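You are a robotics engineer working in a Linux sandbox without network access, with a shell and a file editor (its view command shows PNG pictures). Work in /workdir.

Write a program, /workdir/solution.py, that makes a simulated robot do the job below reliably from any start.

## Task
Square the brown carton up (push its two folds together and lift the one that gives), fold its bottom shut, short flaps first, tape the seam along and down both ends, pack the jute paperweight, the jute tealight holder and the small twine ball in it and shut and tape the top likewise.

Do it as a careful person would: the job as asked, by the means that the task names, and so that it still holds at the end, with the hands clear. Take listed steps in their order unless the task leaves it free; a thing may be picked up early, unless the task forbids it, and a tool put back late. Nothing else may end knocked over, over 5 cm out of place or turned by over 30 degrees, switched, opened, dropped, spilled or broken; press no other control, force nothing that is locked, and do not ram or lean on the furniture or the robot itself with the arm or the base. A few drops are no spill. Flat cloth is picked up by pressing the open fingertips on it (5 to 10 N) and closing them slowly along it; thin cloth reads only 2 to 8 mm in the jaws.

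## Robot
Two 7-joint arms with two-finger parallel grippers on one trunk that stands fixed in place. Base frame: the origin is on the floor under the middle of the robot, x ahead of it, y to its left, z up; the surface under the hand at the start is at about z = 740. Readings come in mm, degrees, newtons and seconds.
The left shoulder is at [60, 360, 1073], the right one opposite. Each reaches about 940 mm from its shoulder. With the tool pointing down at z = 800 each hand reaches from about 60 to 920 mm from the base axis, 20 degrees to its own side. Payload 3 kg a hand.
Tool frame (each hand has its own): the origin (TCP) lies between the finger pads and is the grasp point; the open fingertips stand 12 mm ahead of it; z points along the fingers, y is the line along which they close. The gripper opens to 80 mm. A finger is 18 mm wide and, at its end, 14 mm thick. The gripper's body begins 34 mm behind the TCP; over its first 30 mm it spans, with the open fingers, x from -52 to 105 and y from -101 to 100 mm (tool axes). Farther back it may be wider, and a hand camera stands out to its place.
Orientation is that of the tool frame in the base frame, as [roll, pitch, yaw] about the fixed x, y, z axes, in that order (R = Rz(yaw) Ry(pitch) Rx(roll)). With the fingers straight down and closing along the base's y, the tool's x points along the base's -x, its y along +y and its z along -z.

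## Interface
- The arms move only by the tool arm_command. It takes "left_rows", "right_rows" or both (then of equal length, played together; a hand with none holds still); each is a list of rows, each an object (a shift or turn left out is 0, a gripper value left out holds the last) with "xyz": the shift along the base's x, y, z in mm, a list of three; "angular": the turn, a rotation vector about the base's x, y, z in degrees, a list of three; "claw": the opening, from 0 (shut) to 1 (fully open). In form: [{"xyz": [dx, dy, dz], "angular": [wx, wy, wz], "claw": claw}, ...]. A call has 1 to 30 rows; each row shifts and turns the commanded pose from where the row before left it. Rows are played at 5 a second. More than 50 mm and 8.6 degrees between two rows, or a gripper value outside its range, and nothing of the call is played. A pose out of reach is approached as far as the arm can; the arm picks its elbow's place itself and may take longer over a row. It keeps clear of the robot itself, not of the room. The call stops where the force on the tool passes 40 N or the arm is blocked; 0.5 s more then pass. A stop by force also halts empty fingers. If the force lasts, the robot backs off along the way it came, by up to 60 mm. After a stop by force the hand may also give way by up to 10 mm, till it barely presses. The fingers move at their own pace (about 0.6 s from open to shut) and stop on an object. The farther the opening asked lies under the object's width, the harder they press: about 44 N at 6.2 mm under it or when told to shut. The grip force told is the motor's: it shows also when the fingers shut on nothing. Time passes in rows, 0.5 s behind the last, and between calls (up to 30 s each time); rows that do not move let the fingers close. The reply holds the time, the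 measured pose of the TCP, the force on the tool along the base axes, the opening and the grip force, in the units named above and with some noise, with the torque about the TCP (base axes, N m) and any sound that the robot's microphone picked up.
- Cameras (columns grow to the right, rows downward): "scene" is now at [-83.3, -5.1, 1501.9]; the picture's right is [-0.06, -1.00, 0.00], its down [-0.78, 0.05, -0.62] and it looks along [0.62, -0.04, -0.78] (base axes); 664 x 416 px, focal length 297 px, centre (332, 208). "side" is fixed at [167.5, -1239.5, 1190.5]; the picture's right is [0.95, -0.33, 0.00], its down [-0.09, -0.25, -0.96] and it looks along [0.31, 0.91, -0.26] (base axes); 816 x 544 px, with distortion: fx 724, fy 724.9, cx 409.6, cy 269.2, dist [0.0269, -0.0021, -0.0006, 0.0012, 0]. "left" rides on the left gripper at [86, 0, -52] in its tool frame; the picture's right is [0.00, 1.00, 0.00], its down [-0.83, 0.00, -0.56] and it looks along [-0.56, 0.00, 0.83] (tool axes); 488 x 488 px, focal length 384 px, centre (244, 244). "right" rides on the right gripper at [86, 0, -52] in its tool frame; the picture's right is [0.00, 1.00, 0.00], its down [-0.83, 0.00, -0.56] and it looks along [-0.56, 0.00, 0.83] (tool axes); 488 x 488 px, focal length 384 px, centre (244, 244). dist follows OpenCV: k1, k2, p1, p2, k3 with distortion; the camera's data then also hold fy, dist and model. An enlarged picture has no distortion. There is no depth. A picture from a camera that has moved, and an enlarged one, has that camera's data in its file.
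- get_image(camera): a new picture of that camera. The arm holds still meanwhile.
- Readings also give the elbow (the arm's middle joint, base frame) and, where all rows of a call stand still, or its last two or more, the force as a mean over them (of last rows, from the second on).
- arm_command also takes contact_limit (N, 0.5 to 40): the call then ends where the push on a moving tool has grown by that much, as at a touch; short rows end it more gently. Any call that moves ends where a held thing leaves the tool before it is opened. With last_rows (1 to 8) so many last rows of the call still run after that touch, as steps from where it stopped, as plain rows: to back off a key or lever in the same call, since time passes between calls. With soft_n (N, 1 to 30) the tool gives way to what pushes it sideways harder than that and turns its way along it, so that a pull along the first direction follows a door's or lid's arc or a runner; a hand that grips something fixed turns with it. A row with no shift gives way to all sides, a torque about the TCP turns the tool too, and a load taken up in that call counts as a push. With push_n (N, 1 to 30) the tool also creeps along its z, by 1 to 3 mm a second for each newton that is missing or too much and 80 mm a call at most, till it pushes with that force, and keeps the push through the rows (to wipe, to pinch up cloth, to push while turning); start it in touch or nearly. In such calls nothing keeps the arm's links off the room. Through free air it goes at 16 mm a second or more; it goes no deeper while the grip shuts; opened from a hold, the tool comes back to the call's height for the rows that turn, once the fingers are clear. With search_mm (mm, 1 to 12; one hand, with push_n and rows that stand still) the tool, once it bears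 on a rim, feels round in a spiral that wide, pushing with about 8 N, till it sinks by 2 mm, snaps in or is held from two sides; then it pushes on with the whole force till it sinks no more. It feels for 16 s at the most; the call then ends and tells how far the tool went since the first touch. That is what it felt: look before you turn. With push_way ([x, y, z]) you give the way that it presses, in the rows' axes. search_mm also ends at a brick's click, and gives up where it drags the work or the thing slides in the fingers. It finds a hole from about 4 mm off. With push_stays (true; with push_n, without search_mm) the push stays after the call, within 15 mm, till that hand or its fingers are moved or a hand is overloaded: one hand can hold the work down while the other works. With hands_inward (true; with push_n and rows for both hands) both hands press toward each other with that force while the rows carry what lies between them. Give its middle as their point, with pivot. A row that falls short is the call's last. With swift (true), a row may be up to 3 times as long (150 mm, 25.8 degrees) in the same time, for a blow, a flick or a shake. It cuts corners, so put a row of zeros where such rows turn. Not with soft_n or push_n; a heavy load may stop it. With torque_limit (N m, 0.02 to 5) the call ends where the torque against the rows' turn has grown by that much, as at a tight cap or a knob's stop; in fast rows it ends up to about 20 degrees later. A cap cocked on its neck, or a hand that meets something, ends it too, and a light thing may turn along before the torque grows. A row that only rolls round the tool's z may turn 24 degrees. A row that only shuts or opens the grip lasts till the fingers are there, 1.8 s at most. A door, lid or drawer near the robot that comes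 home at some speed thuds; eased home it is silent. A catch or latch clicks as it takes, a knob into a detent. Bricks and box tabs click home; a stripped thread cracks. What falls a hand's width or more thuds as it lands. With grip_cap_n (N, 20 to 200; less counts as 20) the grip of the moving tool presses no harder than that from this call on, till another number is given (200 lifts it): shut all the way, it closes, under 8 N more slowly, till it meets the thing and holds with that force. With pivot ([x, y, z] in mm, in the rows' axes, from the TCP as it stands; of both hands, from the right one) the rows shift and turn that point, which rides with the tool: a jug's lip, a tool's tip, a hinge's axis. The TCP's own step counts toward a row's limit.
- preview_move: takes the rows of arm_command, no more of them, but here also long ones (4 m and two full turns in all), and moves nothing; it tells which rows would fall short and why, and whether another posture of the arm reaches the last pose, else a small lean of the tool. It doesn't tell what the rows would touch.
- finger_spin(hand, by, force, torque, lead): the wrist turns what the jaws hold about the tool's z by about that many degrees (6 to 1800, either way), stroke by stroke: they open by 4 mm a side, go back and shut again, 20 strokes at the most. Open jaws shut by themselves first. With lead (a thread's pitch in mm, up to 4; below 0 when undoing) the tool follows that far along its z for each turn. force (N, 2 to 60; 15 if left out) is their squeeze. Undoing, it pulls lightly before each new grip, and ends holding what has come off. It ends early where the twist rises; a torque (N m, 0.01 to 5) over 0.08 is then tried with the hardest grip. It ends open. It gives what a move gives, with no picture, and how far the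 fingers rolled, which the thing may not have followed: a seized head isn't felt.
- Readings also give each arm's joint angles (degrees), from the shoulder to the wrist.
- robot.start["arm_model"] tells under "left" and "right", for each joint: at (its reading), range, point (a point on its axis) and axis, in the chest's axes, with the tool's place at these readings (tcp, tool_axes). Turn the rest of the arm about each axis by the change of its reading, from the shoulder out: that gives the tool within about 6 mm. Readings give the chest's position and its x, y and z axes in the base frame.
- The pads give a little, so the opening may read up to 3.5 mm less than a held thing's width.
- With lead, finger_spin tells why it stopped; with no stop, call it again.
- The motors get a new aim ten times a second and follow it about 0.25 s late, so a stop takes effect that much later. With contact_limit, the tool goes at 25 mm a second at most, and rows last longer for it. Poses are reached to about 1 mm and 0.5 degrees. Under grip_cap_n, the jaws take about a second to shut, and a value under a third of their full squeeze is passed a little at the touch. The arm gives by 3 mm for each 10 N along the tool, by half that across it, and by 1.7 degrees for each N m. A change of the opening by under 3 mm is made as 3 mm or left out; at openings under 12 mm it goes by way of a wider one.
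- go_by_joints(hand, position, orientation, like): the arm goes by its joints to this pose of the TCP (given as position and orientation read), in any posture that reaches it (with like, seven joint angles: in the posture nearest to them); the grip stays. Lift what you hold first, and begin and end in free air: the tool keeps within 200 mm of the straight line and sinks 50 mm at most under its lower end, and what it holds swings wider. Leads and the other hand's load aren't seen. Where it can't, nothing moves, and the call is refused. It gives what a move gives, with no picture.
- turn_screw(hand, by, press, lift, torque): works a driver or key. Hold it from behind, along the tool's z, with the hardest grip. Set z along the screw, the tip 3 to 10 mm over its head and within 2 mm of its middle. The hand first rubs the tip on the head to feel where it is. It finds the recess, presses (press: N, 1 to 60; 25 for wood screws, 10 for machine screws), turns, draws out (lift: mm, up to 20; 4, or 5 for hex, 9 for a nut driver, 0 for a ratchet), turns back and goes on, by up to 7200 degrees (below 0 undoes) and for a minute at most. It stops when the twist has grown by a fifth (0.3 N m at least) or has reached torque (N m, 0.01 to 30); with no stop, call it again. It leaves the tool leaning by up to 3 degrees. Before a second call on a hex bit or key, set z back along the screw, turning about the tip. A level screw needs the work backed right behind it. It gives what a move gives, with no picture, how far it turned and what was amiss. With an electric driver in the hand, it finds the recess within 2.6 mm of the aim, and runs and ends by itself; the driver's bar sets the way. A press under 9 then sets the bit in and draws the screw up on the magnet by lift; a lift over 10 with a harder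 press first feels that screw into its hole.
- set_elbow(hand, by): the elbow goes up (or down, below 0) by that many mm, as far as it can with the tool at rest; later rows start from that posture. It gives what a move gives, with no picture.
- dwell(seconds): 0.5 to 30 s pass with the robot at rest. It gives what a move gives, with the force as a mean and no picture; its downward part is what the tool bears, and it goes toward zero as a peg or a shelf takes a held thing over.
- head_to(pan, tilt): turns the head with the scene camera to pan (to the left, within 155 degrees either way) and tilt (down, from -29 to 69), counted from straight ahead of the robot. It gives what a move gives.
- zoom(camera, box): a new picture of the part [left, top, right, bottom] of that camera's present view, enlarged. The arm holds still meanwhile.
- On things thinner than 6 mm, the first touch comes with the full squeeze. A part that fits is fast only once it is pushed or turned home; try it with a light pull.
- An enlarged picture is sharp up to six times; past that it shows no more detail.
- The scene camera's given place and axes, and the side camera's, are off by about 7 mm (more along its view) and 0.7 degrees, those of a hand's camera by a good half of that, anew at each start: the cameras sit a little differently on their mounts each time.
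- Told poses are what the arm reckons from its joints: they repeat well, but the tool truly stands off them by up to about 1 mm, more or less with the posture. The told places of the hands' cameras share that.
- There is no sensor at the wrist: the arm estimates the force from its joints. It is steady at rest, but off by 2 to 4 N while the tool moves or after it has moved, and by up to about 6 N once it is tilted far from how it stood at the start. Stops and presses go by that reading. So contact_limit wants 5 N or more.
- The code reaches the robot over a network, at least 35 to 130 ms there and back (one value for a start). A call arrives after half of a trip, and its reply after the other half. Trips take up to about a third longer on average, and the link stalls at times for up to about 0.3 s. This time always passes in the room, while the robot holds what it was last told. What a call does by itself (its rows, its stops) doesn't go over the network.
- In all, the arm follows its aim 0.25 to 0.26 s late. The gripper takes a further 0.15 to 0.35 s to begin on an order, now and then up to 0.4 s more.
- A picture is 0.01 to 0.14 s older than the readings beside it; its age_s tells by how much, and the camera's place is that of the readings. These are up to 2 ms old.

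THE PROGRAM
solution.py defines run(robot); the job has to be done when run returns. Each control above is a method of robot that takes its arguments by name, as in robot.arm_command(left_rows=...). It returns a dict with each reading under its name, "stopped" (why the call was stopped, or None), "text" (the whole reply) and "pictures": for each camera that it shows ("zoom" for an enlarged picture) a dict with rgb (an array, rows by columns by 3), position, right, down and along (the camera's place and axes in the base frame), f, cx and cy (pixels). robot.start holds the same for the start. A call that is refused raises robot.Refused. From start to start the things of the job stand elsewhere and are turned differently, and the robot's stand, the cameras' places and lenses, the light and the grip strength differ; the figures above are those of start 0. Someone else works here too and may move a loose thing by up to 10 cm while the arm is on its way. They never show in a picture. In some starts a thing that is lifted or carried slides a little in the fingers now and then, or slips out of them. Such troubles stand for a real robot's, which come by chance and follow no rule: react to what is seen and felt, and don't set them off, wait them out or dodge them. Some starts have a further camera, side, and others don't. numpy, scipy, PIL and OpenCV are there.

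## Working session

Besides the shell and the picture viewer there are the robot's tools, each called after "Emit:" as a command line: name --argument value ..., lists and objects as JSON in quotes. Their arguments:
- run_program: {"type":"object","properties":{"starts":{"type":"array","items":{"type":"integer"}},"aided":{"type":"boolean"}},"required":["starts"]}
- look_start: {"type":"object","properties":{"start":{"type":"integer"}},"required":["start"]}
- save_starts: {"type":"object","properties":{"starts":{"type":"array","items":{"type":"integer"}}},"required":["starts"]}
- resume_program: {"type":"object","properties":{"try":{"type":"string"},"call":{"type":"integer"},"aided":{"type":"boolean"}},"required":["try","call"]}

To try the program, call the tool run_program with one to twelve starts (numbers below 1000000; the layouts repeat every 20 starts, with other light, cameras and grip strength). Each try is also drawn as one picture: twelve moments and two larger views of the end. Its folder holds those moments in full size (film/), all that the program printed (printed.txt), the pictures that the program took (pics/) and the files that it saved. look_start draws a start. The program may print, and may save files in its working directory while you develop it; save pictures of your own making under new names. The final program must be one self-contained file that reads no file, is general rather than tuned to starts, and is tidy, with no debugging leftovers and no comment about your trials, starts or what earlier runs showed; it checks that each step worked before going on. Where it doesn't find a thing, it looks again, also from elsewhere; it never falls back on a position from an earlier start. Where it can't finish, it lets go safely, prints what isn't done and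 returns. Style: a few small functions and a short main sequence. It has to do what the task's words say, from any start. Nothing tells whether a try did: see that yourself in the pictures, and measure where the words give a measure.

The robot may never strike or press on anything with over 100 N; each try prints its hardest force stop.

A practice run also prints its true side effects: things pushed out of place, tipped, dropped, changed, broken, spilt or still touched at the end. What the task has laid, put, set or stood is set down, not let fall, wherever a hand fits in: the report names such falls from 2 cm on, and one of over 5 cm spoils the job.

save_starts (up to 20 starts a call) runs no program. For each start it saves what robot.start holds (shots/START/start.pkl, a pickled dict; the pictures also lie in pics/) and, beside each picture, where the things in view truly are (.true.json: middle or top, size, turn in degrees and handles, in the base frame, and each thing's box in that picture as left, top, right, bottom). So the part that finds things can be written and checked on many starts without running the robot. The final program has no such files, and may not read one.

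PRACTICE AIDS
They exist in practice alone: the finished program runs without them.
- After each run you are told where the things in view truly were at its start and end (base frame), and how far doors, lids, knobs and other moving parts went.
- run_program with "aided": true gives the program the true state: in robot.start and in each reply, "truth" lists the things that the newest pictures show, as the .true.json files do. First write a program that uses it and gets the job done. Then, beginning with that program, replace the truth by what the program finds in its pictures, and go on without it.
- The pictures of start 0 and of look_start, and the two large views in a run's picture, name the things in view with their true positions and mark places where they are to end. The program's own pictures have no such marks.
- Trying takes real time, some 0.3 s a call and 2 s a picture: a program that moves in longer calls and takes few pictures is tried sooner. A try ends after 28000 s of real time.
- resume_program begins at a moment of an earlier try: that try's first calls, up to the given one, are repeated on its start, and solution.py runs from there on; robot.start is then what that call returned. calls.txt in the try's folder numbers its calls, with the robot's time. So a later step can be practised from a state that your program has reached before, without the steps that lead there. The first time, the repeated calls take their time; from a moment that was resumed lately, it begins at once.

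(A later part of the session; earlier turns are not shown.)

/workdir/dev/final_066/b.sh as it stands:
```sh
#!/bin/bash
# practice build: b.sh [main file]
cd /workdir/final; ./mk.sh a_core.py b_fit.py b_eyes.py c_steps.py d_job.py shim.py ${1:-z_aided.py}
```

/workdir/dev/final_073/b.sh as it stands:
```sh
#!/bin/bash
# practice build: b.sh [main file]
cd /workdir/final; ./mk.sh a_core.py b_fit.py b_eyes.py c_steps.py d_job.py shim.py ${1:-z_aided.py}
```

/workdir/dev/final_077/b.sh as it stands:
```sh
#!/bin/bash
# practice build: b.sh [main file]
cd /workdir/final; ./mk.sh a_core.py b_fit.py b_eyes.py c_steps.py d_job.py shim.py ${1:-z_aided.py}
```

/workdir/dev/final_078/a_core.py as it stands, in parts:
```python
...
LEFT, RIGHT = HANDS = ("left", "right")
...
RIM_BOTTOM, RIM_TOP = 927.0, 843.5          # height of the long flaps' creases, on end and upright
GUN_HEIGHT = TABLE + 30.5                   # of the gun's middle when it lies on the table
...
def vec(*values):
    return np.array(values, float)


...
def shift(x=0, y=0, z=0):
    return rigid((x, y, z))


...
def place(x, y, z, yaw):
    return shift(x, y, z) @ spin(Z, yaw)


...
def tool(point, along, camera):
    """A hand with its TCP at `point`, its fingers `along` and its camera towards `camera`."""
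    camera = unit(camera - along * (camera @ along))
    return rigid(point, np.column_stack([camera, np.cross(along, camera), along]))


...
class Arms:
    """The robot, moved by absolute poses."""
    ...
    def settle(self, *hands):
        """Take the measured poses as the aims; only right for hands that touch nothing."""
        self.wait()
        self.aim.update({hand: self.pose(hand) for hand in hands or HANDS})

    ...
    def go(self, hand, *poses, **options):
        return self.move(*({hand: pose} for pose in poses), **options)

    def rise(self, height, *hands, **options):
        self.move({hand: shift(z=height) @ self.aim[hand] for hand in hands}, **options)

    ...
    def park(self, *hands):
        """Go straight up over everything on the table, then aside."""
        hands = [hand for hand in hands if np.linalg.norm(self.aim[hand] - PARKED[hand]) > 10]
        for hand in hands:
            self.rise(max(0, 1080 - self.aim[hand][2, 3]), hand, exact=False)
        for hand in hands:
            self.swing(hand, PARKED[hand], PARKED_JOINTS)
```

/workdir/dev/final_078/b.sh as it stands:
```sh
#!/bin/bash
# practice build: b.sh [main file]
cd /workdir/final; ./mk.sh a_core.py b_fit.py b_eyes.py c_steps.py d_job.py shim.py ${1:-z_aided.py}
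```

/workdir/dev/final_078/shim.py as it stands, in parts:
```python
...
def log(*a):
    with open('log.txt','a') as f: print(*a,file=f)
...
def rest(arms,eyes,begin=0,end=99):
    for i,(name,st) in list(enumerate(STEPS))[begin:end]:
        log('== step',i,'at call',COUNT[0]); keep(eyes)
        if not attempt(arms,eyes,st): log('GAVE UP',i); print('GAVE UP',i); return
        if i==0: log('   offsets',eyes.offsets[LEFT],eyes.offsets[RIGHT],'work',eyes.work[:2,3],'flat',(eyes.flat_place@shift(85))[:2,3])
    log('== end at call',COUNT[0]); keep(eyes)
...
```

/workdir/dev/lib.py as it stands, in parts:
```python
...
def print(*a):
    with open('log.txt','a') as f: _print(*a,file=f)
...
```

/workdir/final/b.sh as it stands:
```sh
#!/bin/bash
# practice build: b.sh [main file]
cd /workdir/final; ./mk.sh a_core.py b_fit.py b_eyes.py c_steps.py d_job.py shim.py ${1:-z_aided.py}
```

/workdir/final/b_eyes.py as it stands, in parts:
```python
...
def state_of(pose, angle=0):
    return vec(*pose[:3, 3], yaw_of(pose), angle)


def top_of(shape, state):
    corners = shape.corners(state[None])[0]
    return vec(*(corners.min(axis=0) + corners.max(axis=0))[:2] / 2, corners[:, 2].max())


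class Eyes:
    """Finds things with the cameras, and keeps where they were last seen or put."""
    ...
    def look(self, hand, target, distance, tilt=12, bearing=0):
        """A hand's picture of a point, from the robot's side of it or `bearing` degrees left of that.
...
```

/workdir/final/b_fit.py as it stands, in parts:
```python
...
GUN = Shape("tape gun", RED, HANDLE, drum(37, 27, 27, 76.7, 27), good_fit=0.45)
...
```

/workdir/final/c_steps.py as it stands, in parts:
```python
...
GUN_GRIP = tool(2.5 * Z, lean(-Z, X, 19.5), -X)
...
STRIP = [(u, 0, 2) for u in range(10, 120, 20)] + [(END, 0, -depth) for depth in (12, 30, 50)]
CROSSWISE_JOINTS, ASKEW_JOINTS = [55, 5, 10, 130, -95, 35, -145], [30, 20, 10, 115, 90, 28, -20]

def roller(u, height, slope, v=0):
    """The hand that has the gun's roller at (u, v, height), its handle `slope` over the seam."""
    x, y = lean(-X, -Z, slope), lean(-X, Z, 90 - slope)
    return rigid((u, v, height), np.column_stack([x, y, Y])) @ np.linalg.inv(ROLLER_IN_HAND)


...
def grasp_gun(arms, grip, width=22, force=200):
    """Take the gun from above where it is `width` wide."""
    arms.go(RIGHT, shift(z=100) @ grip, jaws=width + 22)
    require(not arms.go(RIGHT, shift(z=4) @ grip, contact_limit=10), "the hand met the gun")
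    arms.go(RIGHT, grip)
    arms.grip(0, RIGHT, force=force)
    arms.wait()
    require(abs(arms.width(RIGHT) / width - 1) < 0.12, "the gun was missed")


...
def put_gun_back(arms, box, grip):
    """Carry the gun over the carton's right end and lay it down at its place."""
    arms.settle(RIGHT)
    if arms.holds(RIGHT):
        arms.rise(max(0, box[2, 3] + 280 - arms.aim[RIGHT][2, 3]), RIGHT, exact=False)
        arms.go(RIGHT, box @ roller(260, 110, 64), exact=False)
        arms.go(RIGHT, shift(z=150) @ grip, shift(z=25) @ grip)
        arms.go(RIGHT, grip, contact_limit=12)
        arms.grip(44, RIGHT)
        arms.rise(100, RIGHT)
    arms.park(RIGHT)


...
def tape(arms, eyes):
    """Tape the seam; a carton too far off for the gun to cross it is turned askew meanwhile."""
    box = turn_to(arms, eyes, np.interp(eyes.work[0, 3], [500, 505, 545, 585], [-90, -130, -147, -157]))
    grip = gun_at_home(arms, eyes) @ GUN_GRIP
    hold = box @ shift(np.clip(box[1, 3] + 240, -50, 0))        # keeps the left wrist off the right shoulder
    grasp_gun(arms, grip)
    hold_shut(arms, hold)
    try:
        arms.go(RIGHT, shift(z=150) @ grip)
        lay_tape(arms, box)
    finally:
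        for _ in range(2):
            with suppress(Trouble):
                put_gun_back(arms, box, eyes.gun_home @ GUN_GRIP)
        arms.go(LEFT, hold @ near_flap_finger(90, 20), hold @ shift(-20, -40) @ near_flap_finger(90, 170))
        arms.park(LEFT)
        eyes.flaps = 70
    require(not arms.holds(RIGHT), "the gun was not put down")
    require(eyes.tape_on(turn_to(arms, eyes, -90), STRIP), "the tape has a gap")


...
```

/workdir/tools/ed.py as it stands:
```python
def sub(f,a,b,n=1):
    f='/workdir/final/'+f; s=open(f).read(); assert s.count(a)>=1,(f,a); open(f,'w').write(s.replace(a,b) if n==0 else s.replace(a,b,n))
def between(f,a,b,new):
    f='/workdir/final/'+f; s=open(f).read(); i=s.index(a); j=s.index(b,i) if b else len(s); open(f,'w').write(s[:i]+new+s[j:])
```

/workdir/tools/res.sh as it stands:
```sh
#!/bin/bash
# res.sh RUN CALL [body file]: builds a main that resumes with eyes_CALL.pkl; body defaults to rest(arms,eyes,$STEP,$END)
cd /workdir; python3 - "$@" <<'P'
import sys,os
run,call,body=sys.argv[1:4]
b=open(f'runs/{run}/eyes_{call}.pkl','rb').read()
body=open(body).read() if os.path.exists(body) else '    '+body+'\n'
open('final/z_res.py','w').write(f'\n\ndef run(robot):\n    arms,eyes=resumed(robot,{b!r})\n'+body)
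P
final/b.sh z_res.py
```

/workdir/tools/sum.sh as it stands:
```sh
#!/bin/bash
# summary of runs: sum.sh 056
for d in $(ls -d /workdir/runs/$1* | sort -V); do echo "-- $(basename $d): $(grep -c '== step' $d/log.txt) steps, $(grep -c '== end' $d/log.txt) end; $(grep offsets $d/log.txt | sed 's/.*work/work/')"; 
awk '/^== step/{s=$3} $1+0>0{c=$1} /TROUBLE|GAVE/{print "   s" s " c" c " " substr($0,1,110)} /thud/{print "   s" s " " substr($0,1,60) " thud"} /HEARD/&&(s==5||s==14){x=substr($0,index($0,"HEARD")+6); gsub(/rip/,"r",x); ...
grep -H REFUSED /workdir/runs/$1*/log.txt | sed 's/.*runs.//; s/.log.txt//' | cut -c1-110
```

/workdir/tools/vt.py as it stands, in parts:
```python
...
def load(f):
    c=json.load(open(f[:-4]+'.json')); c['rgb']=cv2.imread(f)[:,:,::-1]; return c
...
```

```bash
cd /workdir && cat > /tmp/e.py <<'E'
exec(open('/workdir/tools/ed.py').read())
sub('c_steps.py','''CROSSWISE_JOINTS, ASKEW''','''LIFT = shift(60, 0, 150)        # up and outwards: straight up, the wrist comes too near the shoulder
CROSSWISE_JOINTS, ASKEW''')
sub('c_steps.py','arms.go(RIGHT, shift(z=100) @ grip, jaws=width + 22)','arms.go(RIGHT, LIFT @ grip, shift(z=45) @ grip, jaws=width + 22)')
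sub('c_steps.py','''        arms.go(RIGHT, shift(z=150) @ grip, shift(z=25) @ grip)
        arms.go(RIGHT, grip, contact_limit=12)
        arms.grip(44, RIGHT)
        arms.rise(100, RIGHT)
''','''        arms.go(RIGHT, LIFT @ grip, shift(z=25) @ grip)
        arms.go(RIGHT, grip, contact_limit=12)
        arms.grip(44, RIGHT)
        arms.go(RIGHT, LIFT @ grip)
''')
sub('c_steps.py','''        arms.go(RIGHT, shift(z=150) @ grip)
        lay_tape''','''        arms.go(RIGHT, LIFT @ grip)
        lay_tape''')
E
python3 /tmp/e.py; cat > /tmp/body.py <<'E'
    grip=arms.aim[RIGHT]; box=eyes.carton
    arms.go(RIGHT,LIFT@grip); print(arms.readings['right_joint angles'])
    arms.go(RIGHT,*(box@roller(*s) for s in((230, 120, 60), (60, 85, 80, 10)))); print(arms.readings['right_joint angles'])
    put_gun_back(arms,box,grip)
    arms.rise(150,LEFT); arms.park(LEFT); rest(arms,eyes,14,16)
E
tools/res.sh 083_start82 468 /tmp/body.py
```

```text
(no output)
```

Emit:
resume_program --try "083_start82" --call 494 --aided true

```text
start 82: the program ran to its end; ended at 1131 s after 107 calls; force stops 0; side effects: none; picture: runs/086_start82/film.png
truly, at the start (base frame, mm): brown carton middle [409.0, -45.0, 742.0], turned -104.0 degrees; jute paperweight middle [471.0, 290.0, 765.0], turned -45.0 degrees; brown carton inside top [366.0, -34.0, 828.0], turned -104.0 degrees; jute tealight holder middle [401.0, 219.0, 769.0], turned -45.0 degrees; small twine ball middle [542.0, 361.0, 770.0], turned -45.0 degrees; carton leaflet middle [683.0, -95.0, 873.0], turned -89.0 degrees; brown carton left top flap middle [505.0, -33.0, 749.0], turned to 0.0 degrees (shut 90.0, open 0.0); brown carton front top flap middle [500.0, -68.0, 742.0], turned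 to 0.0 degrees (shut 90.0, open 0.0); project board middle [471.0, 290.0, 744.0], turned -45.0 degrees; brown carton back top flap middle [459.0, -232.0, 752.0], turned to 0.0 degrees (shut 90.0, open 0.0); brown carton left wall middle [418.0, -11.0, 749.0], turned to 2.0 degrees (shut 90.0, open 0.0); brown carton back wall middle [368.0, -210.0, 752.0], turned to 178.0 degrees (shut 90.0, open 0.0); brown carton left bottom flap middle [331.0, 11.0, 749.0], turned to 0.0 degrees (shut 90.0, open 0.0); brown carton front bottom flap middle [318.0, -22.0, 742.0], turned to 0.0 degrees (shut 90.0, open 0.0); red tape gun middle [478.0, -407.0, 769.0], turned -7.0 degrees; brown carton back bottom flap middle [277.0, -187.0, 752.0], turned to 0.0 degrees (shut 90.0, open 0.0)
truly, at the end (base frame, mm): brown carton middle [469.0, -171.0, 792.0], turned -89.0 degrees; jute tealight holder middle [413.0, -257.0, 767.0], turned -17.0 degrees; brown carton right top flap middle [383.0, -254.0, 839.0], turned to 90.0 degrees (shut 90.0, open 0.0); brown carton right wall middle [385.0, -297.0, 792.0], turned to 88.2 degrees (shut 90.0, open 0.0); red tape gun middle [478.0, -406.0, 769.0], turned -6.0 degrees; brown carton front top flap middle [426.0, -172.0, 843.0], turned to 90.2 degrees (shut 90.0, open 0.0); brown carton back top flap middle [339.0, -179.0, 843.0], turned to 90.3 degrees (shut 90.0, open 0.0); brown carton back wall middle [296.0, -179.0, 792.0], turned to 91.8 degrees (shut 90.0, open 0.0); brown carton left top flap middle [383.0, -97.0, 839.0], turned to 90.0 degrees (shut 90.0, open 0.0); brown carton front bottom flap middle [426.0, -172.0, 742.0], turned to 90.0 degrees (shut 90.0, open 0.0); brown carton left wall middle [381.0, -54.0, 792.0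], turned to 88.2 degrees (shut 90.0, open 0.0); lining kit tray middle [560.0, 808.0, 758.0], turned -90.0 degrees; carton leaflet middle [683.0, -95.0, 873.0], turned -89.0 degrees
truly, parts that move: brown carton left top flap turns from 90 (shut) to 0 (open) degrees: 0 at the start, 0 to 90 on the way, 90 at the end; brown carton front top flap turns from 90 (shut) to 0 (open) degrees: 0 at the start, 0 to 90.3 on the way, 90.2 at the end; brown carton back top flap turns from 90 (shut) to 0 (open) degrees: 0 at the start, 0 to 90.3 on the way, 90.3 at the end; brown carton left wall turns from 90 (shut) to 0 (open) degrees: 2 at the start, 2 to 88.2 on the way, 88.2 at the end; brown carton back wall turns from 90 (shut) to 0 (open) degrees: 178 at the start, 91.8 to 178 on the way, 91.8 at the end; brown carton left bottom flap turns from 90 (shut) to 0 (open) degrees: 0 at the start, 0 to 89.7 on the way, 89.7 at the end; brown carton front bottom flap turns from 90 (shut) to 0 (open) degrees: 0 at the start, 0 to 90 on the way, 90 at the end; brown carton back bottom flap turns from 90 (shut) to 0 (open) degrees: 0 at the start, 0 to 90 on the way, 90 at the end
[132.6, 8.2, -134.3, 158.3, 34.3, 9.4, -30.9]
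[138.4, -15.6, -124.0, 109.3, 13.1, 128.0, 15.2]
```

```bash
cd /workdir && tools/sum.sh 086; paste <(grep -E '^[0-9]+ ' runs/086*/log.txt | grep -v REFUSED | awk '{print $1,$2,$3,$4,$5,$6}') <(cut -d']' -f2 runs/086*/joints.txt) | grep -E "grasp_gun|put_gun|tape:| arm R" | grep -v "press\|look" | cut -c1-120 | head -50
```

```text
-- 086_start82: 2 steps, 1 end; 
   g28.6 <6.9> r <21.1> r r <7.5> rrrr r <8.3> r S
    min56
2 arm R[498 -421 923] F[0	 [132.6, 8.2, -134.3, 158.3, 34.3, 9.4, -30.9
3 arm R[398 -238 1115] F[-2	 [138.4, -15.6, -124.0, 109.3, 13.1, 128.0, 15.2
4 put_gun_back:916 dwe L[301 -140 822]	 [138.3, -15.6, -124.0, 109.4, 13.2, 127.8, 15.4
5 put_gun_back:918 arm R[397 -238 1123]	 [137.7, -15.2, -123.5, 108.6, 13.8, 129.1, 15.6
6 put_gun_back:919 arm R[389 -490 1131]	 [117.0, -16.3, -128.2, 104.8, -12.0, 138.3, -25.4
7 put_gun_back:920 arm R[436 -420 798]	 [134.9, -21.0, -139.3, 164.8, 30.4, -23.4, -35.8
8 put_gun_back:921 arm R[436 -420 773]	 [136.6, -29.0, -142.1, 162.8, 29.5, -29.9, -37.7
9 put_gun_back:922 arm R[436 -421 773]	 [136.7, -28.6, -142.4, 162.8, 29.9, -29.0, -38.1
10 put_gun_back:923 arm R[495 -422 923]	 [131.3, 9.1, -133.0, 158.5, 35.2, 10.5, -31.6
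11 put_gun_back:924 arm R[496 -421 1080]	 [131.1, 35.7, -140.6, 149.6, 36.1, 44.9, -31.3
12 put_gun_back:924 go_ R[350 -600 1080]	 [-12.9, -33.8, -24.4, 147.2, -14.4, 65.1, -27.4
13 put_gun_back:924 arm R[350 -600 1081]	 [-13.0, -34.0, -24.0, 147.3, -14.8, 65.0, -27.1
30 grasp_gun:806 arm R[436 -419 819]	 [20.3, 12.7, -16.7, 149.2, 123.5, 1.6, -116.1
31 grasp_gun:807 arm R[437 -419 778]	 [25.1, 21.5, -22.7, 145.9, 133.8, 7.9, -125.1
32 grasp_gun:808 arm R[437 -419 774]	 [25.5, 22.4, -23.0, 145.6, 134.5, 8.5, -125.6
33 grasp_gun:809 arm R[437 -420 774]	 [25.6, 22.5, -23.1, 145.6, 134.6, 8.4, -125.7
34 grasp_gun:810 dwe L[350 600 1080]	 [25.5, 22.5, -23.0, 145.6, 134.5, 8.3, -125.5
44 tape:961 arm R[496 -419 924]	 [-2.8, -7.0, -4.2, 160.2, 7.3, 8.0, -11.5
45 roll:883 arm R[382 0 1022]	 [26.1, 27.4, 7.3, 98.0, 34.1, 115.1, 26.1
46 roll:883 arm R[382 -10 982]	 [25.9, 29.8, 7.0, 100.2, 32.4, 111.6, 23.0
47 lay_tape:892 dwe L[300 -134 822]	 [25.8, 30.0, 7.1, 100.1, 32.6, 111.9, 22.8
48 roll:883 arm R[383 -16 982]	 [25.6, 29.8, 6.9, 100.4, 31.8, 112.1, 22.4
56 roll:883 arm R[382 -39 1025]	 [23.5, 24.2, 6.6, 102.4, 31.6, 116.1, 21.2
57 roll:883 arm R[400 -56 1103]	 [21.1, 20.7, 6.5, 96.0, 32.2, 125.9, 26.5
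58 lay_tape:897 dwe L[300 -134 822]	 [21.1, 20.6, 6.5, 96.0, 32.2, 125.9, 26.4
59 roll:883 arm R[383 -55 1046]	 [22.0, 21.5, 6.8, 103.0, 30.5, 118.4, 22.7
60 lay_tape:899 arm R[384 -56 1042]	 [21.9, 21.9, 6.8, 103.0, 30.4, 118.2, 22.4
61 lay_tape:899 arm R[384 -55 1042]	 [22.0, 21.9, 6.8, 103.0, 30.3, 118.1, 22.6
62 roll:883 arm R[386 -289 1043]	 [7.7, 11.2, -2.1, 117.1, 9.8, 121.7, -3.5
63 roll:883 arm R[390 -486 913]	 [-13.8, 37.3, -6.3, 106.1, -0.6, 122.2, -80.5
68 roll:883 arm R[389 -480 873]	 [-13.7, 41.6, -5.7, 105.5, 0.2, 118.3, -79.7
69 roll:883 arm R[388 -416 953]	 [-2.6, 23.8, -8.7, 116.4, 3.3, 116.0, -46.4
70 roll:883 arm R[388 -383 969]	 [1.8, 19.8, -8.4, 118.4, 4.4, 115.5, -33.1
71 roll:883 arm R[390 -432 969]	 [-1.4, 21.3, -10.4, 116.4, -0.2, 116.0, -37.6
72 put_gun_back:916 dwe L[300 -134 822]	 [-1.4, 21.2, -10.4, 116.5, -0.2, 116.0, -37.6
73 put_gun_back:918 arm R[388 -432 1124]	 [-1.3, 9.2, -10.4, 108.6, -1.7, 135.7, -36.9
74 put_gun_back:919 arm R[390 -484 1132]	 [-3.6, 10.7, -12.2, 105.4, -9.3, 136.2, -38.5
75 put_gun_back:920 arm R[434 -418 798]	 [19.4, 17.4, -16.8, 146.1, 135.4, 2.2, -124.6
76 put_gun_back:921 arm R[435 -419 775]	 [24.2, 22.4, -22.1, 144.8, 141.7, 7.0, -129.8
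77 put_gun_back:922 arm R[434 -419 773]	 [23.6, 22.7, -21.4, 144.6, 140.9, 6.6, -129.0
78 put_gun_back:923 arm R[495 -418 924]	 [2.3, -7.3, -11.2, 160.8, -4.3, 6.9, 1.6
79 put_gun_back:924 arm R[495 -419 1079]	 [0.5, -28.6, -8.4, 152.1, -5.9, 36.9, 2.9
80 put_gun_back:924 go_ R[350 -600 1080]	 [-12.9, -33.9, -24.4, 147.3, -14.4, 64.6, -27.1
81 put_gun_back:924 arm R[350 -600 1080]	 [-12.9, -33.7, -24.1, 147.1, -14.8, 65.2, -27.3
82 put_gun_back:916 dwe L[300 -134 822]	 [-12.9, -33.7, -24.1, 147.2, -14.8, 65.2, -27.3
83 tape:967 arm L[260 -114 993]	 [-12.9, -33.7, -24.1, 147.1, -14.8, 65.2, -27.3
84 tape:968 arm L[258 -114 1080]	 [-12.9, -33.7, -24.1, 147.1, -14.8, 65.2, -27.3
85 tape:968 go_ L[350 600 1080]	 [-12.9, -33.7, -24.1, 147.2, -14.8, 65.2, -27.3
86 tape:968 arm L[350 600 1080]	 [-12.9, -33.7, -24.1, 147.2, -14.8, 65.2, -27.3
99 tape_on:514 arm R[363 -342 1080]	 [20.3, -50.3, -19.2, 158.9, -7.4, 67.4, -69.7
```

```bash
cd /workdir && python3 - <<'E'
import json
L=json.load(open('tools/layouts.json'))
print(type(L), list(L)[:3] if isinstance(L,dict) else L[0])
k=list(L)[0] if isinstance(L,dict) else 0
print(L[k])
E
cat > final/z_exp.py <<'E'


def run(robot):
    arms=Arms(robot); eyes=Eyes(arms); eyes.view=lambda camera: None
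    rs=np.random.default_rng(int(np.sum(robot.start['pictures']['scene']['rgb'],dtype=np.int64)))
    arms.park(*HANDS)
    lim=np.array([(-164,164),(-99,99),(-164,164),(6,174),(-164,164),(-33,179),(-209,119)])
    for n in range(9):
        while True:
            x,y,yaw=rs.uniform(395,470),rs.uniform(-600,-405),rs.uniform(-28,20)
            if 362<np.hypot(x-60,y+360)<440: break
        gun=place(x,y,GUN_HEIGHT,yaw); grip=gun@GUN_GRIP; box=place(385,-170,rs.choice([RIM_TOP,RIM_BOTTOM]),-90)
        for v in 'ABC':
            up={'A':shift(z=150)@grip,'B':LIFT@grip,'C':gun@tool(vec(30,0,150),-Z,-X)}[v]; J=[]; at='look'
            def go(name,*p,**k):
                nonlocal at; at=name; arms.go(RIGHT,*p,**k); J.append(arms.readings['right_joint angles'])
            try:
                eyes.look(RIGHT,top_of(GUN,state_of(gun)),330)
                go('approach',*([shift(z=100)@grip] if v=='A' else [up,shift(z=45)@grip]))
                go('down',shift(z=4)@grip,step=5); jg=J[-1]; go('lift',up)
                go('over',*(box@roller(*s) for s in((230,120,60),(60,85,80,10),(-160,80,84,10))))
                go('along',*(box@roller(*s) for s in((144,20,80),(190,-20,58))))
                go('back',box@roller(260,110,64)); go('home',up,shift(z=25)@grip); go('set',grip,step=5); jb=J[-1]
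                go('off',shift(z=100)@grip if v=='A' else up); at='ok'
                m=np.minimum(np.array(J)-lim[:,0],lim[:,1]-np.array(J)).min(axis=0)
                log('RES',v,'ok','%.0f %.0f %.0f'%(x,y,yaw),'margin %.0f j%d'%(m.min(),m.argmin()+1),np.array(jg).astype(int),np.array(jb).astype(int))
            except Trouble as t:
                log('RES',v,'FAIL',at,'%.0f %.0f %.0f'%(x,y,yaw),np.array(arms.readings['right_joint angles']).astype(int),t)
                arms.settle()
            with suppress(Trouble): arms.park(RIGHT)
E
final/b.sh z_exp.py
```

```text
<class 'dict'> ['0', '1', '2']
{'O': [547.5436675217296, -150.2352570542696], 'yaw': -83.08877288097533, 'gun': [623.460215991899, -620.693109395271, -0.2918783872622385], 'board': [496.0, 182.0, 20.0], 'foot': 690, 'things': {'jute paperweight': [496.0, 182.0, 20.0], 'jute tealight holder': [530.0, 88.0, 20.0], 'small twine ball': [462.0, 276.0, 20.0]}}
```

Emit:
run_program --starts '[5,25,45,65,85]' --aided true

```text
start 5: the program ran to its end; ended at 1069 s after 392 calls; force stops 0; side effects: none; picture: runs/087_start5/film.png
truly, at the start (base frame, mm): brown carton middle [637.0, -209.0, 742.0], turned -89.0 degrees; jute paperweight middle [703.0, 113.0, 765.0], turned -158.0 degrees; brown carton inside top [592.0, -210.0, 828.0], turned -89.0 degrees; jute tealight holder middle [666.0, 206.0, 769.0], turned -158.0 degrees; small twine ball middle [741.0, 21.0, 770.0], turned -158.0 degrees; project board middle [703.0, 113.0, 744.0], turned -158.0 degrees; brown carton back bottom flap middle [546.0, -381.0, 752.0], turned to 0.0 degrees (shut 90.0, open 0.0); brown carton back wall middle [640.0, -379.0, 752.0], turned to 178.0 degrees (shut 90.0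, open 0.0); brown carton front bottom flap middle [543.0, -211.0, 742.0], turned to 0.0 degrees (shut 90.0, open 0.0); brown carton left bottom flap middle [546.0, -176.0, 749.0], turned to 0.0 degrees (shut 90.0, open 0.0); brown carton right bottom flap middle [550.0, -416.0, 745.0], turned to -0.0 degrees (shut 90.0, open 0.0); brown carton left wall middle [636.0, -174.0, 749.0], turned to 2.0 degrees (shut 90.0, open 0.0); brown carton back top flap middle [733.0, -377.0, 752.0], turned to 0.0 degrees (shut 90.0, open 0.0); brown carton front top flap middle [730.0, -208.0, 742.0], turned to 0.0 degrees (shut 90.0, open 0.0); brown carton left top flap middle [726.0, -173.0, 749.0], turned to 0.0 degrees (shut 90.0, open 0.0)
truly, at the end (base frame, mm): brown carton middle [637.0, -209.0, 742.0], turned -89.0 degrees; jute paperweight middle [703.0, 113.0, 765.0], turned -158.0 degrees; brown carton inside top [592.0, -210.0, 828.0], turned -89.0 degrees; jute tealight holder middle [666.0, 206.0, 769.0], turned -158.0 degrees; small twine ball middle [741.0, 21.0, 770.0], turned -158.0 degrees; brown carton right bottom flap middle [550.0, -416.0, 745.0], turned to -0.0 degrees (shut 90.0, open 0.0); brown carton back bottom flap middle [546.0, -381.0, 752.0], turned to 0.0 degrees (shut 90.0, open 0.0)
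truly, parts that move: brown carton back bottom flap turns from 90 (shut) to 0 (open) degrees: 0 at the start, 0 to 0 on the way, 0 at the end; brown carton back wall turns from 90 (shut) to 0 (open) degrees: 178 at the start, 178 to 178 on the way, 178 at the end; brown carton front bottom flap turns from 90 (shut) to 0 (open) degrees: 0 at the start, 0 to 0 on the way, 0 at the end; brown carton left bottom flap turns from 90 (shut) to 0 (open) degrees: 0 at the start, 0 to 0 on the way, 0 at the end; brown carton right bottom flap turns from 90 (shut) to 0 (open) degrees: -0 at the start, -0 to -0 on the way, -0 at the end; brown carton left wall turns from 90 (shut) to 0 (open) degrees: 2 at the start, 2 to 2 on the way, 2 at the end; brown carton back top flap turns from 90 (shut) to 0 (open) degrees: 0 at the start, 0 to 0 on the way, 0 at the end; brown carton front top flap turns from 90 (shut) to 0 (open) degrees: 0 at the start, 0 to 0 on the way, 0 at the end

start 25: the program ran to its end; ended at 1034 s after 385 calls; force stops 0; side effects: none; picture: runs/087_start25/film.png
truly, at the start (base frame, mm): brown carton middle [637.0, -209.0, 742.0], turned -89.0 degrees; jute paperweight middle [703.0, 113.0, 765.0], turned -158.0 degrees; brown carton inside top [592.0, -210.0, 828.0], turned -89.0 degrees; jute tealight holder middle [666.0, 206.0, 769.0], turned -158.0 degrees; small twine ball middle [741.0, 21.0, 770.0], turned -158.0 degrees; brown carton back bottom flap middle [546.0, -381.0, 752.0], turned to 0.0 degrees (shut 90.0, open 0.0); brown carton front bottom flap middle [543.0, -211.0, 742.0], turned to 0.0 degrees (shut 90.0, open 0.0); brown carton right bottom flap middle [550.0, -416.0, 745.0], turned to -0.0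 degrees (shut 90.0, open 0.0); brown carton left bottom flap middle [546.0, -176.0, 749.0], turned to 0.0 degrees (shut 90.0, open 0.0); brown carton back wall middle [640.0, -379.0, 752.0], turned to 178.0 degrees (shut 90.0, open 0.0); project board middle [703.0, 113.0, 744.0], turned -158.0 degrees; brown carton left wall middle [636.0, -174.0, 749.0], turned to 2.0 degrees (shut 90.0, open 0.0); brown carton back top flap middle [733.0, -377.0, 752.0], turned to 0.0 degrees (shut 90.0, open 0.0); brown carton front top flap middle [730.0, -208.0, 742.0], turned to 0.0 degrees (shut 90.0, open 0.0); brown carton left top flap middle [726.0, -173.0, 749.0], turned to 0.0 degrees (shut 90.0, open 0.0)
truly, at the end (base frame, mm): brown carton middle [637.0, -209.0, 742.0], turned -89.0 degrees; jute paperweight middle [703.0, 113.0, 765.0], turned -158.0 degrees; brown carton inside top [592.0, -210.0, 828.0], turned -89.0 degrees; jute tealight holder middle [666.0, 206.0, 769.0], turned -158.0 degrees; small twine ball middle [741.0, 21.0, 770.0], turned -158.0 degrees; brown carton right bottom flap middle [550.0, -416.0, 745.0], turned to -0.0 degrees (shut 90.0, open 0.0); brown carton back bottom flap middle [546.0, -381.0, 752.0], turned to 0.0 degrees (shut 90.0, open 0.0)
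truly, parts that move: brown carton back bottom flap turns from 90 (shut) to 0 (open) degrees: 0 at the start, 0 to 0 on the way, 0 at the end; brown carton front bottom flap turns from 90 (shut) to 0 (open) degrees: 0 at the start, 0 to 0 on the way, 0 at the end; brown carton right bottom flap turns from 90 (shut) to 0 (open) degrees: -0 at the start, -0 to -0 on the way, -0 at the end; brown carton left bottom flap turns from 90 (shut) to 0 (open) degrees: 0 at the start, 0 to 0 on the way, 0 at the end; brown carton back wall turns from 90 (shut) to 0 (open) degrees: 178 at the start, 178 to 178 on the way, 178 at the end; brown carton left wall turns from 90 (shut) to 0 (open) degrees: 2 at the start, 2 to 2 on the way, 2 at the end; brown carton back top flap turns from 90 (shut) to 0 (open) degrees: 0 at the start, 0 to 0 on the way, 0 at the end; brown carton front top flap turns from 90 (shut) to 0 (open) degrees: 0 at the start, 0 to 0 on the way, 0 at the end

start 45: the program ran to its end; ended at 1040 s after 390 calls; force stops 0; side effects: none; picture: runs/087_start45/film.png
truly, at the start (base frame, mm): jute paperweight middle [703.0, 113.0, 765.0], turned -158.0 degrees; brown carton inside top [592.0, -210.0, 828.0], turned -89.0 degrees; jute tealight holder middle [666.0, 206.0, 769.0], turned -158.0 degrees; small twine ball middle [741.0, 21.0, 770.0], turned -158.0 degrees; brown carton back bottom flap middle [546.0, -381.0, 752.0], turned to 0.0 degrees (shut 90.0, open 0.0); brown carton right bottom flap middle [550.0, -416.0, 745.0], turned to -0.0 degrees (shut 90.0, open 0.0); brown carton back wall middle [639.0, -379.0, 752.0], turned to 178.0 degrees (shut 90.0, open 0.0); brown carton front bottom flap middle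 [543.0, -211.0, 742.0], turned to 0.0 degrees (shut 90.0, open 0.0); brown carton left bottom flap middle [546.0, -176.0, 749.0], turned to 0.0 degrees (shut 90.0, open 0.0); brown carton right wall middle [640.0, -415.0, 745.0], turned to 2.0 degrees (shut 90.0, open 0.0); brown carton left wall middle [636.0, -174.0, 749.0], turned to 2.0 degrees (shut 90.0, open 0.0); brown carton back top flap middle [733.0, -378.0, 752.0], turned to 0.0 degrees (shut 90.0, open 0.0); project board middle [703.0, 113.0, 744.0], turned -158.0 degrees; brown carton right top flap middle [730.0, -413.0, 745.0], turned to -0.0 degrees (shut 90.0, open 0.0); brown carton front top flap middle [730.0, -208.0, 742.0], turned to 0.0 degrees (shut 90.0, open 0.0); brown carton left top flap middle [726.0, -173.0, 749.0], turned to 0.0 degrees (shut 90.0, open 0.0)
truly, at the end (base frame, mm): jute paperweight middle [703.0, 113.0, 765.0], turned -158.0 degrees; brown carton inside top [592.0, -210.0, 828.0], turned -89.0 degrees; jute tealight holder middle [666.0, 206.0, 769.0], turned -158.0 degrees; small twine ball middle [741.0, 21.0, 770.0], turned -158.0 degrees; brown carton right bottom flap middle [550.0, -416.0, 745.0], turned to -0.0 degrees (shut 90.0, open 0.0); brown carton back bottom flap middle [546.0, -381.0, 752.0], turned to 0.0 degrees (shut 90.0, open 0.0)
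truly, parts that move: brown carton back bottom flap turns from 90 (shut) to 0 (open) degrees: 0 at the start, 0 to 0 on the way, 0 at the end; brown carton right bottom flap turns from 90 (shut) to 0 (open) degrees: -0 at the start, -0 to -0 on the way, -0 at the end; brown carton back wall turns from 90 (shut) to 0 (open) degrees: 178 at the start, 178 to 178 on the way, 178 at the end; brown carton front bottom flap turns from 90 (shut) to 0 (open) degrees: 0 at the start, 0 to 0 on the way, 0 at the end; brown carton left bottom flap turns from 90 (shut) to 0 (open) degrees: 0 at the start, 0 to 0 on the way, 0 at the end; brown carton right wall turns from 90 (shut) to 0 (open) degrees: 2 at the start, 2 to 2 on the way, 2 at the end; brown carton left wall turns from 90 (shut) to 0 (open) degrees: 2 at the start, 2 to 2 on the way, 2 at the end; brown carton back top flap turns from 90 (shut) to 0 (open) degrees: 0 at the start, 0 to 0 on the way, 0 at the end

start 65: the program ran to its end; ended at 981 s after 385 calls; force stops 0; side effects: none; picture: runs/087_start65/film.png
truly, at the start (base frame, mm): brown carton middle [637.0, -209.0, 742.0], turned -89.0 degrees; jute paperweight middle [703.0, 113.0, 765.0], turned -158.0 degrees; brown carton inside top [592.0, -210.0, 828.0], turned -89.0 degrees; jute tealight holder middle [666.0, 206.0, 769.0], turned -158.0 degrees; small twine ball middle [741.0, 21.0, 770.0], turned -158.0 degrees; project board middle [703.0, 113.0, 744.0], turned -158.0 degrees; brown carton front bottom flap middle [543.0, -211.0, 742.0], turned to 0.0 degrees (shut 90.0, open 0.0); brown carton back bottom flap middle [546.0, -381.0, 752.0], turned to 0.0 degrees (shut 90.0, open 0.0); brown carton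 left bottom flap middle [546.0, -176.0, 749.0], turned to 0.0 degrees (shut 90.0, open 0.0); brown carton right bottom flap middle [550.0, -416.0, 745.0], turned to -0.0 degrees (shut 90.0, open 0.0); brown carton back wall middle [640.0, -379.0, 752.0], turned to 178.0 degrees (shut 90.0, open 0.0); brown carton left wall middle [636.0, -174.0, 749.0], turned to 2.0 degrees (shut 90.0, open 0.0); brown carton left top flap middle [726.0, -173.0, 749.0], turned to 0.0 degrees (shut 90.0, open 0.0); brown carton front top flap middle [730.0, -208.0, 742.0], turned to 0.0 degrees (shut 90.0, open 0.0); brown carton back top flap middle [733.0, -377.0, 752.0], turned to 0.0 degrees (shut 90.0, open 0.0)
truly, at the end (base frame, mm): brown carton middle [637.0, -209.0, 742.0], turned -89.0 degrees; jute paperweight middle [703.0, 113.0, 765.0], turned -158.0 degrees; brown carton inside top [592.0, -210.0, 828.0], turned -89.0 degrees; jute tealight holder middle [666.0, 206.0, 769.0], turned -158.0 degrees; small twine ball middle [741.0, 21.0, 770.0], turned -158.0 degrees; brown carton right bottom flap middle [550.0, -416.0, 745.0], turned to -0.0 degrees (shut 90.0, open 0.0); brown carton back bottom flap middle [546.0, -381.0, 752.0], turned to 0.0 degrees (shut 90.0, open 0.0)
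truly, parts that move: brown carton front bottom flap turns from 90 (shut) to 0 (open) degrees: 0 at the start, 0 to 0 on the way, 0 at the end; brown carton back bottom flap turns from 90 (shut) to 0 (open) degrees: 0 at the start, 0 to 0 on the way, 0 at the end; brown carton left bottom flap turns from 90 (shut) to 0 (open) degrees: 0 at the start, 0 to 0 on the way, 0 at the end; brown carton right bottom flap turns from 90 (shut) to 0 (open) degrees: -0 at the start, -0 to -0 on the way, -0 at the end; brown carton back wall turns from 90 (shut) to 0 (open) degrees: 178 at the start, 178 to 178 on the way, 178 at the end; brown carton left wall turns from 90 (shut) to 0 (open) degrees: 2 at the start, 2 to 2 on the way, 2 at the end; brown carton left top flap turns from 90 (shut) to 0 (open) degrees: 0 at the start, 0 to 0 on the way, 0 at the end; brown carton front top flap turns from 90 (shut) to 0 (open) degrees: 0 at the start, 0 to 0 on the way, 0 at the end

start 85: the program ran to its end; ended at 1030 s after 391 calls; force stops 0; side effects: none; picture: runs/087_start85/film.png
truly, at the start (base frame, mm): jute paperweight middle [703.0, 113.0, 765.0], turned -158.0 degrees; brown carton inside top [592.0, -210.0, 828.0], turned -89.0 degrees; jute tealight holder middle [666.0, 206.0, 769.0], turned -158.0 degrees; small twine ball middle [741.0, 21.0, 770.0], turned -158.0 degrees; brown carton back bottom flap middle [546.0, -381.0, 752.0], turned to 0.0 degrees (shut 90.0, open 0.0); brown carton back wall middle [639.0, -379.0, 752.0], turned to 178.0 degrees (shut 90.0, open 0.0); brown carton right bottom flap middle [550.0, -416.0, 745.0], turned to -0.0 degrees (shut 90.0, open 0.0); brown carton right wall middle [640.0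, -415.0, 745.0], turned to 2.0 degrees (shut 90.0, open 0.0); brown carton back top flap middle [733.0, -378.0, 752.0], turned to 0.0 degrees (shut 90.0, open 0.0); brown carton right top flap middle [730.0, -413.0, 745.0], turned to -0.0 degrees (shut 90.0, open 0.0); project board middle [703.0, 113.0, 744.0], turned -158.0 degrees; brown carton front bottom flap middle [543.0, -211.0, 742.0], turned to 0.0 degrees (shut 90.0, open 0.0); brown carton left bottom flap middle [546.0, -176.0, 749.0], turned to 0.0 degrees (shut 90.0, open 0.0); brown carton left wall middle [636.0, -174.0, 749.0], turned to 2.0 degrees (shut 90.0, open 0.0); brown carton front top flap middle [730.0, -208.0, 742.0], turned to 0.0 degrees (shut 90.0, open 0.0); brown carton left top flap middle [726.0, -173.0, 749.0], turned to 0.0 degrees (shut 90.0, open 0.0)
truly, at the end (base frame, mm): jute paperweight middle [703.0, 113.0, 765.0], turned -158.0 degrees; brown carton inside top [592.0, -210.0, 828.0], turned -89.0 degrees; jute tealight holder middle [666.0, 206.0, 769.0], turned -158.0 degrees; small twine ball middle [741.0, 21.0, 770.0], turned -158.0 degrees; brown carton right bottom flap middle [550.0, -416.0, 745.0], turned to -0.0 degrees (shut 90.0, open 0.0); brown carton back bottom flap middle [546.0, -381.0, 752.0], turned to 0.0 degrees (shut 90.0, open 0.0)
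truly, parts that move: brown carton back bottom flap turns from 90 (shut) to 0 (open) degrees: 0 at the start, 0 to 0 on the way, 0 at the end; brown carton back wall turns from 90 (shut) to 0 (open) degrees: 178 at the start, 178 to 178 on the way, 178 at the end; brown carton right bottom flap turns from 90 (shut) to 0 (open) degrees: -0 at the start, -0 to -0 on the way, -0 at the end; brown carton right wall turns from 90 (shut) to 0 (open) degrees: 2 at the start, 2 to 2 on the way, 2 at the end; brown carton back top flap turns from 90 (shut) to 0 (open) degrees: 0 at the start, 0 to 0 on the way, 0 at the end; brown carton right top flap turns from 90 (shut) to 0 (open) degrees: -0 at the start, -0 to -0 on the way, -0 at the end; brown carton front bottom flap turns from 90 (shut) to 0 (open) degrees: 0 at the start, 0 to 0 on the way, 0 at the end; brown carton left bottom flap turns from 90 (shut) to 0 (open) degrees: 0 at the start, 0 to 0 on the way, 0 at the end
```

```bash
cd /workdir && cat runs/087*/log.txt | grep RES | grep FAIL | cut -c1-140; for v in A B C; do echo $v $(cat runs/087*/log.txt | grep "RES $v ok" | awk '{print $8 $9}' | sort -n | tr '\n' ' '); done
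```

```text
RES A FAIL lift 416 -479 -9 [ 71  -3 -91 171   1 -10 -12] the right hand fell short
RES A FAIL off 417 -465 -24 [-113   -6   90  169  -30  -11   34] the arm was stopped (stopped in row 3 (right hand): the arm was blocked (ar
RES A FAIL down 426 -535 -23 [ 11   0 -36 166   2  -4  -5] the right hand fell short
A 0j7 0j7 0j7 1j4 1j4 1j7 2j4 2j4 2j4 2j6 3j4 3j4 3j4 3j7 3j7 4j4 4j4 4j4 5j4 5j4 5j4 5j6 5j7 6j4 6j4 6j4 6j6 7j4 9j4 10j4 10j4 10j4 10j4 10j4 10j4 10j4 10j4 13j4 16j4 16j4 17j4 18j4
B -0j7 -0j7 -0j7 -0j7 -0j7 0j7 0j7 0j7 1j7 1j7 3j6 3j6 3j6 4j6 4j6 7j6 8j6 11j6 11j6 12j4 13j4 13j4 14j4 14j4 14j4 15j4 15j4 15j4 16j4 16j4 16j6 17j4 18j4 18j4 19j4 19j4 19j4 20j4 20j4 21j4 22j4 25j4 26j4 26j4 26j4
C 0j6 0j6 0j7 0j7 0j7 1j6 1j7 1j7 1j7 4j6 4j6 4j6 4j6 8j6 9j6 10j6 10j6 11j6 17j4 17j6 17j6 18j4 18j4 18j4 18j4 18j4 19j4 21j4 21j4 22j4 22j4 22j4 22j4 22j4 22j4 23j4 24j4 24j4 25j4 25j4 25j4 26j4 26j4 26j4 26j4
```

```bash
cd /workdir && final/b.sh && cp -r final dev/final_088
```

```text
(no output)
```

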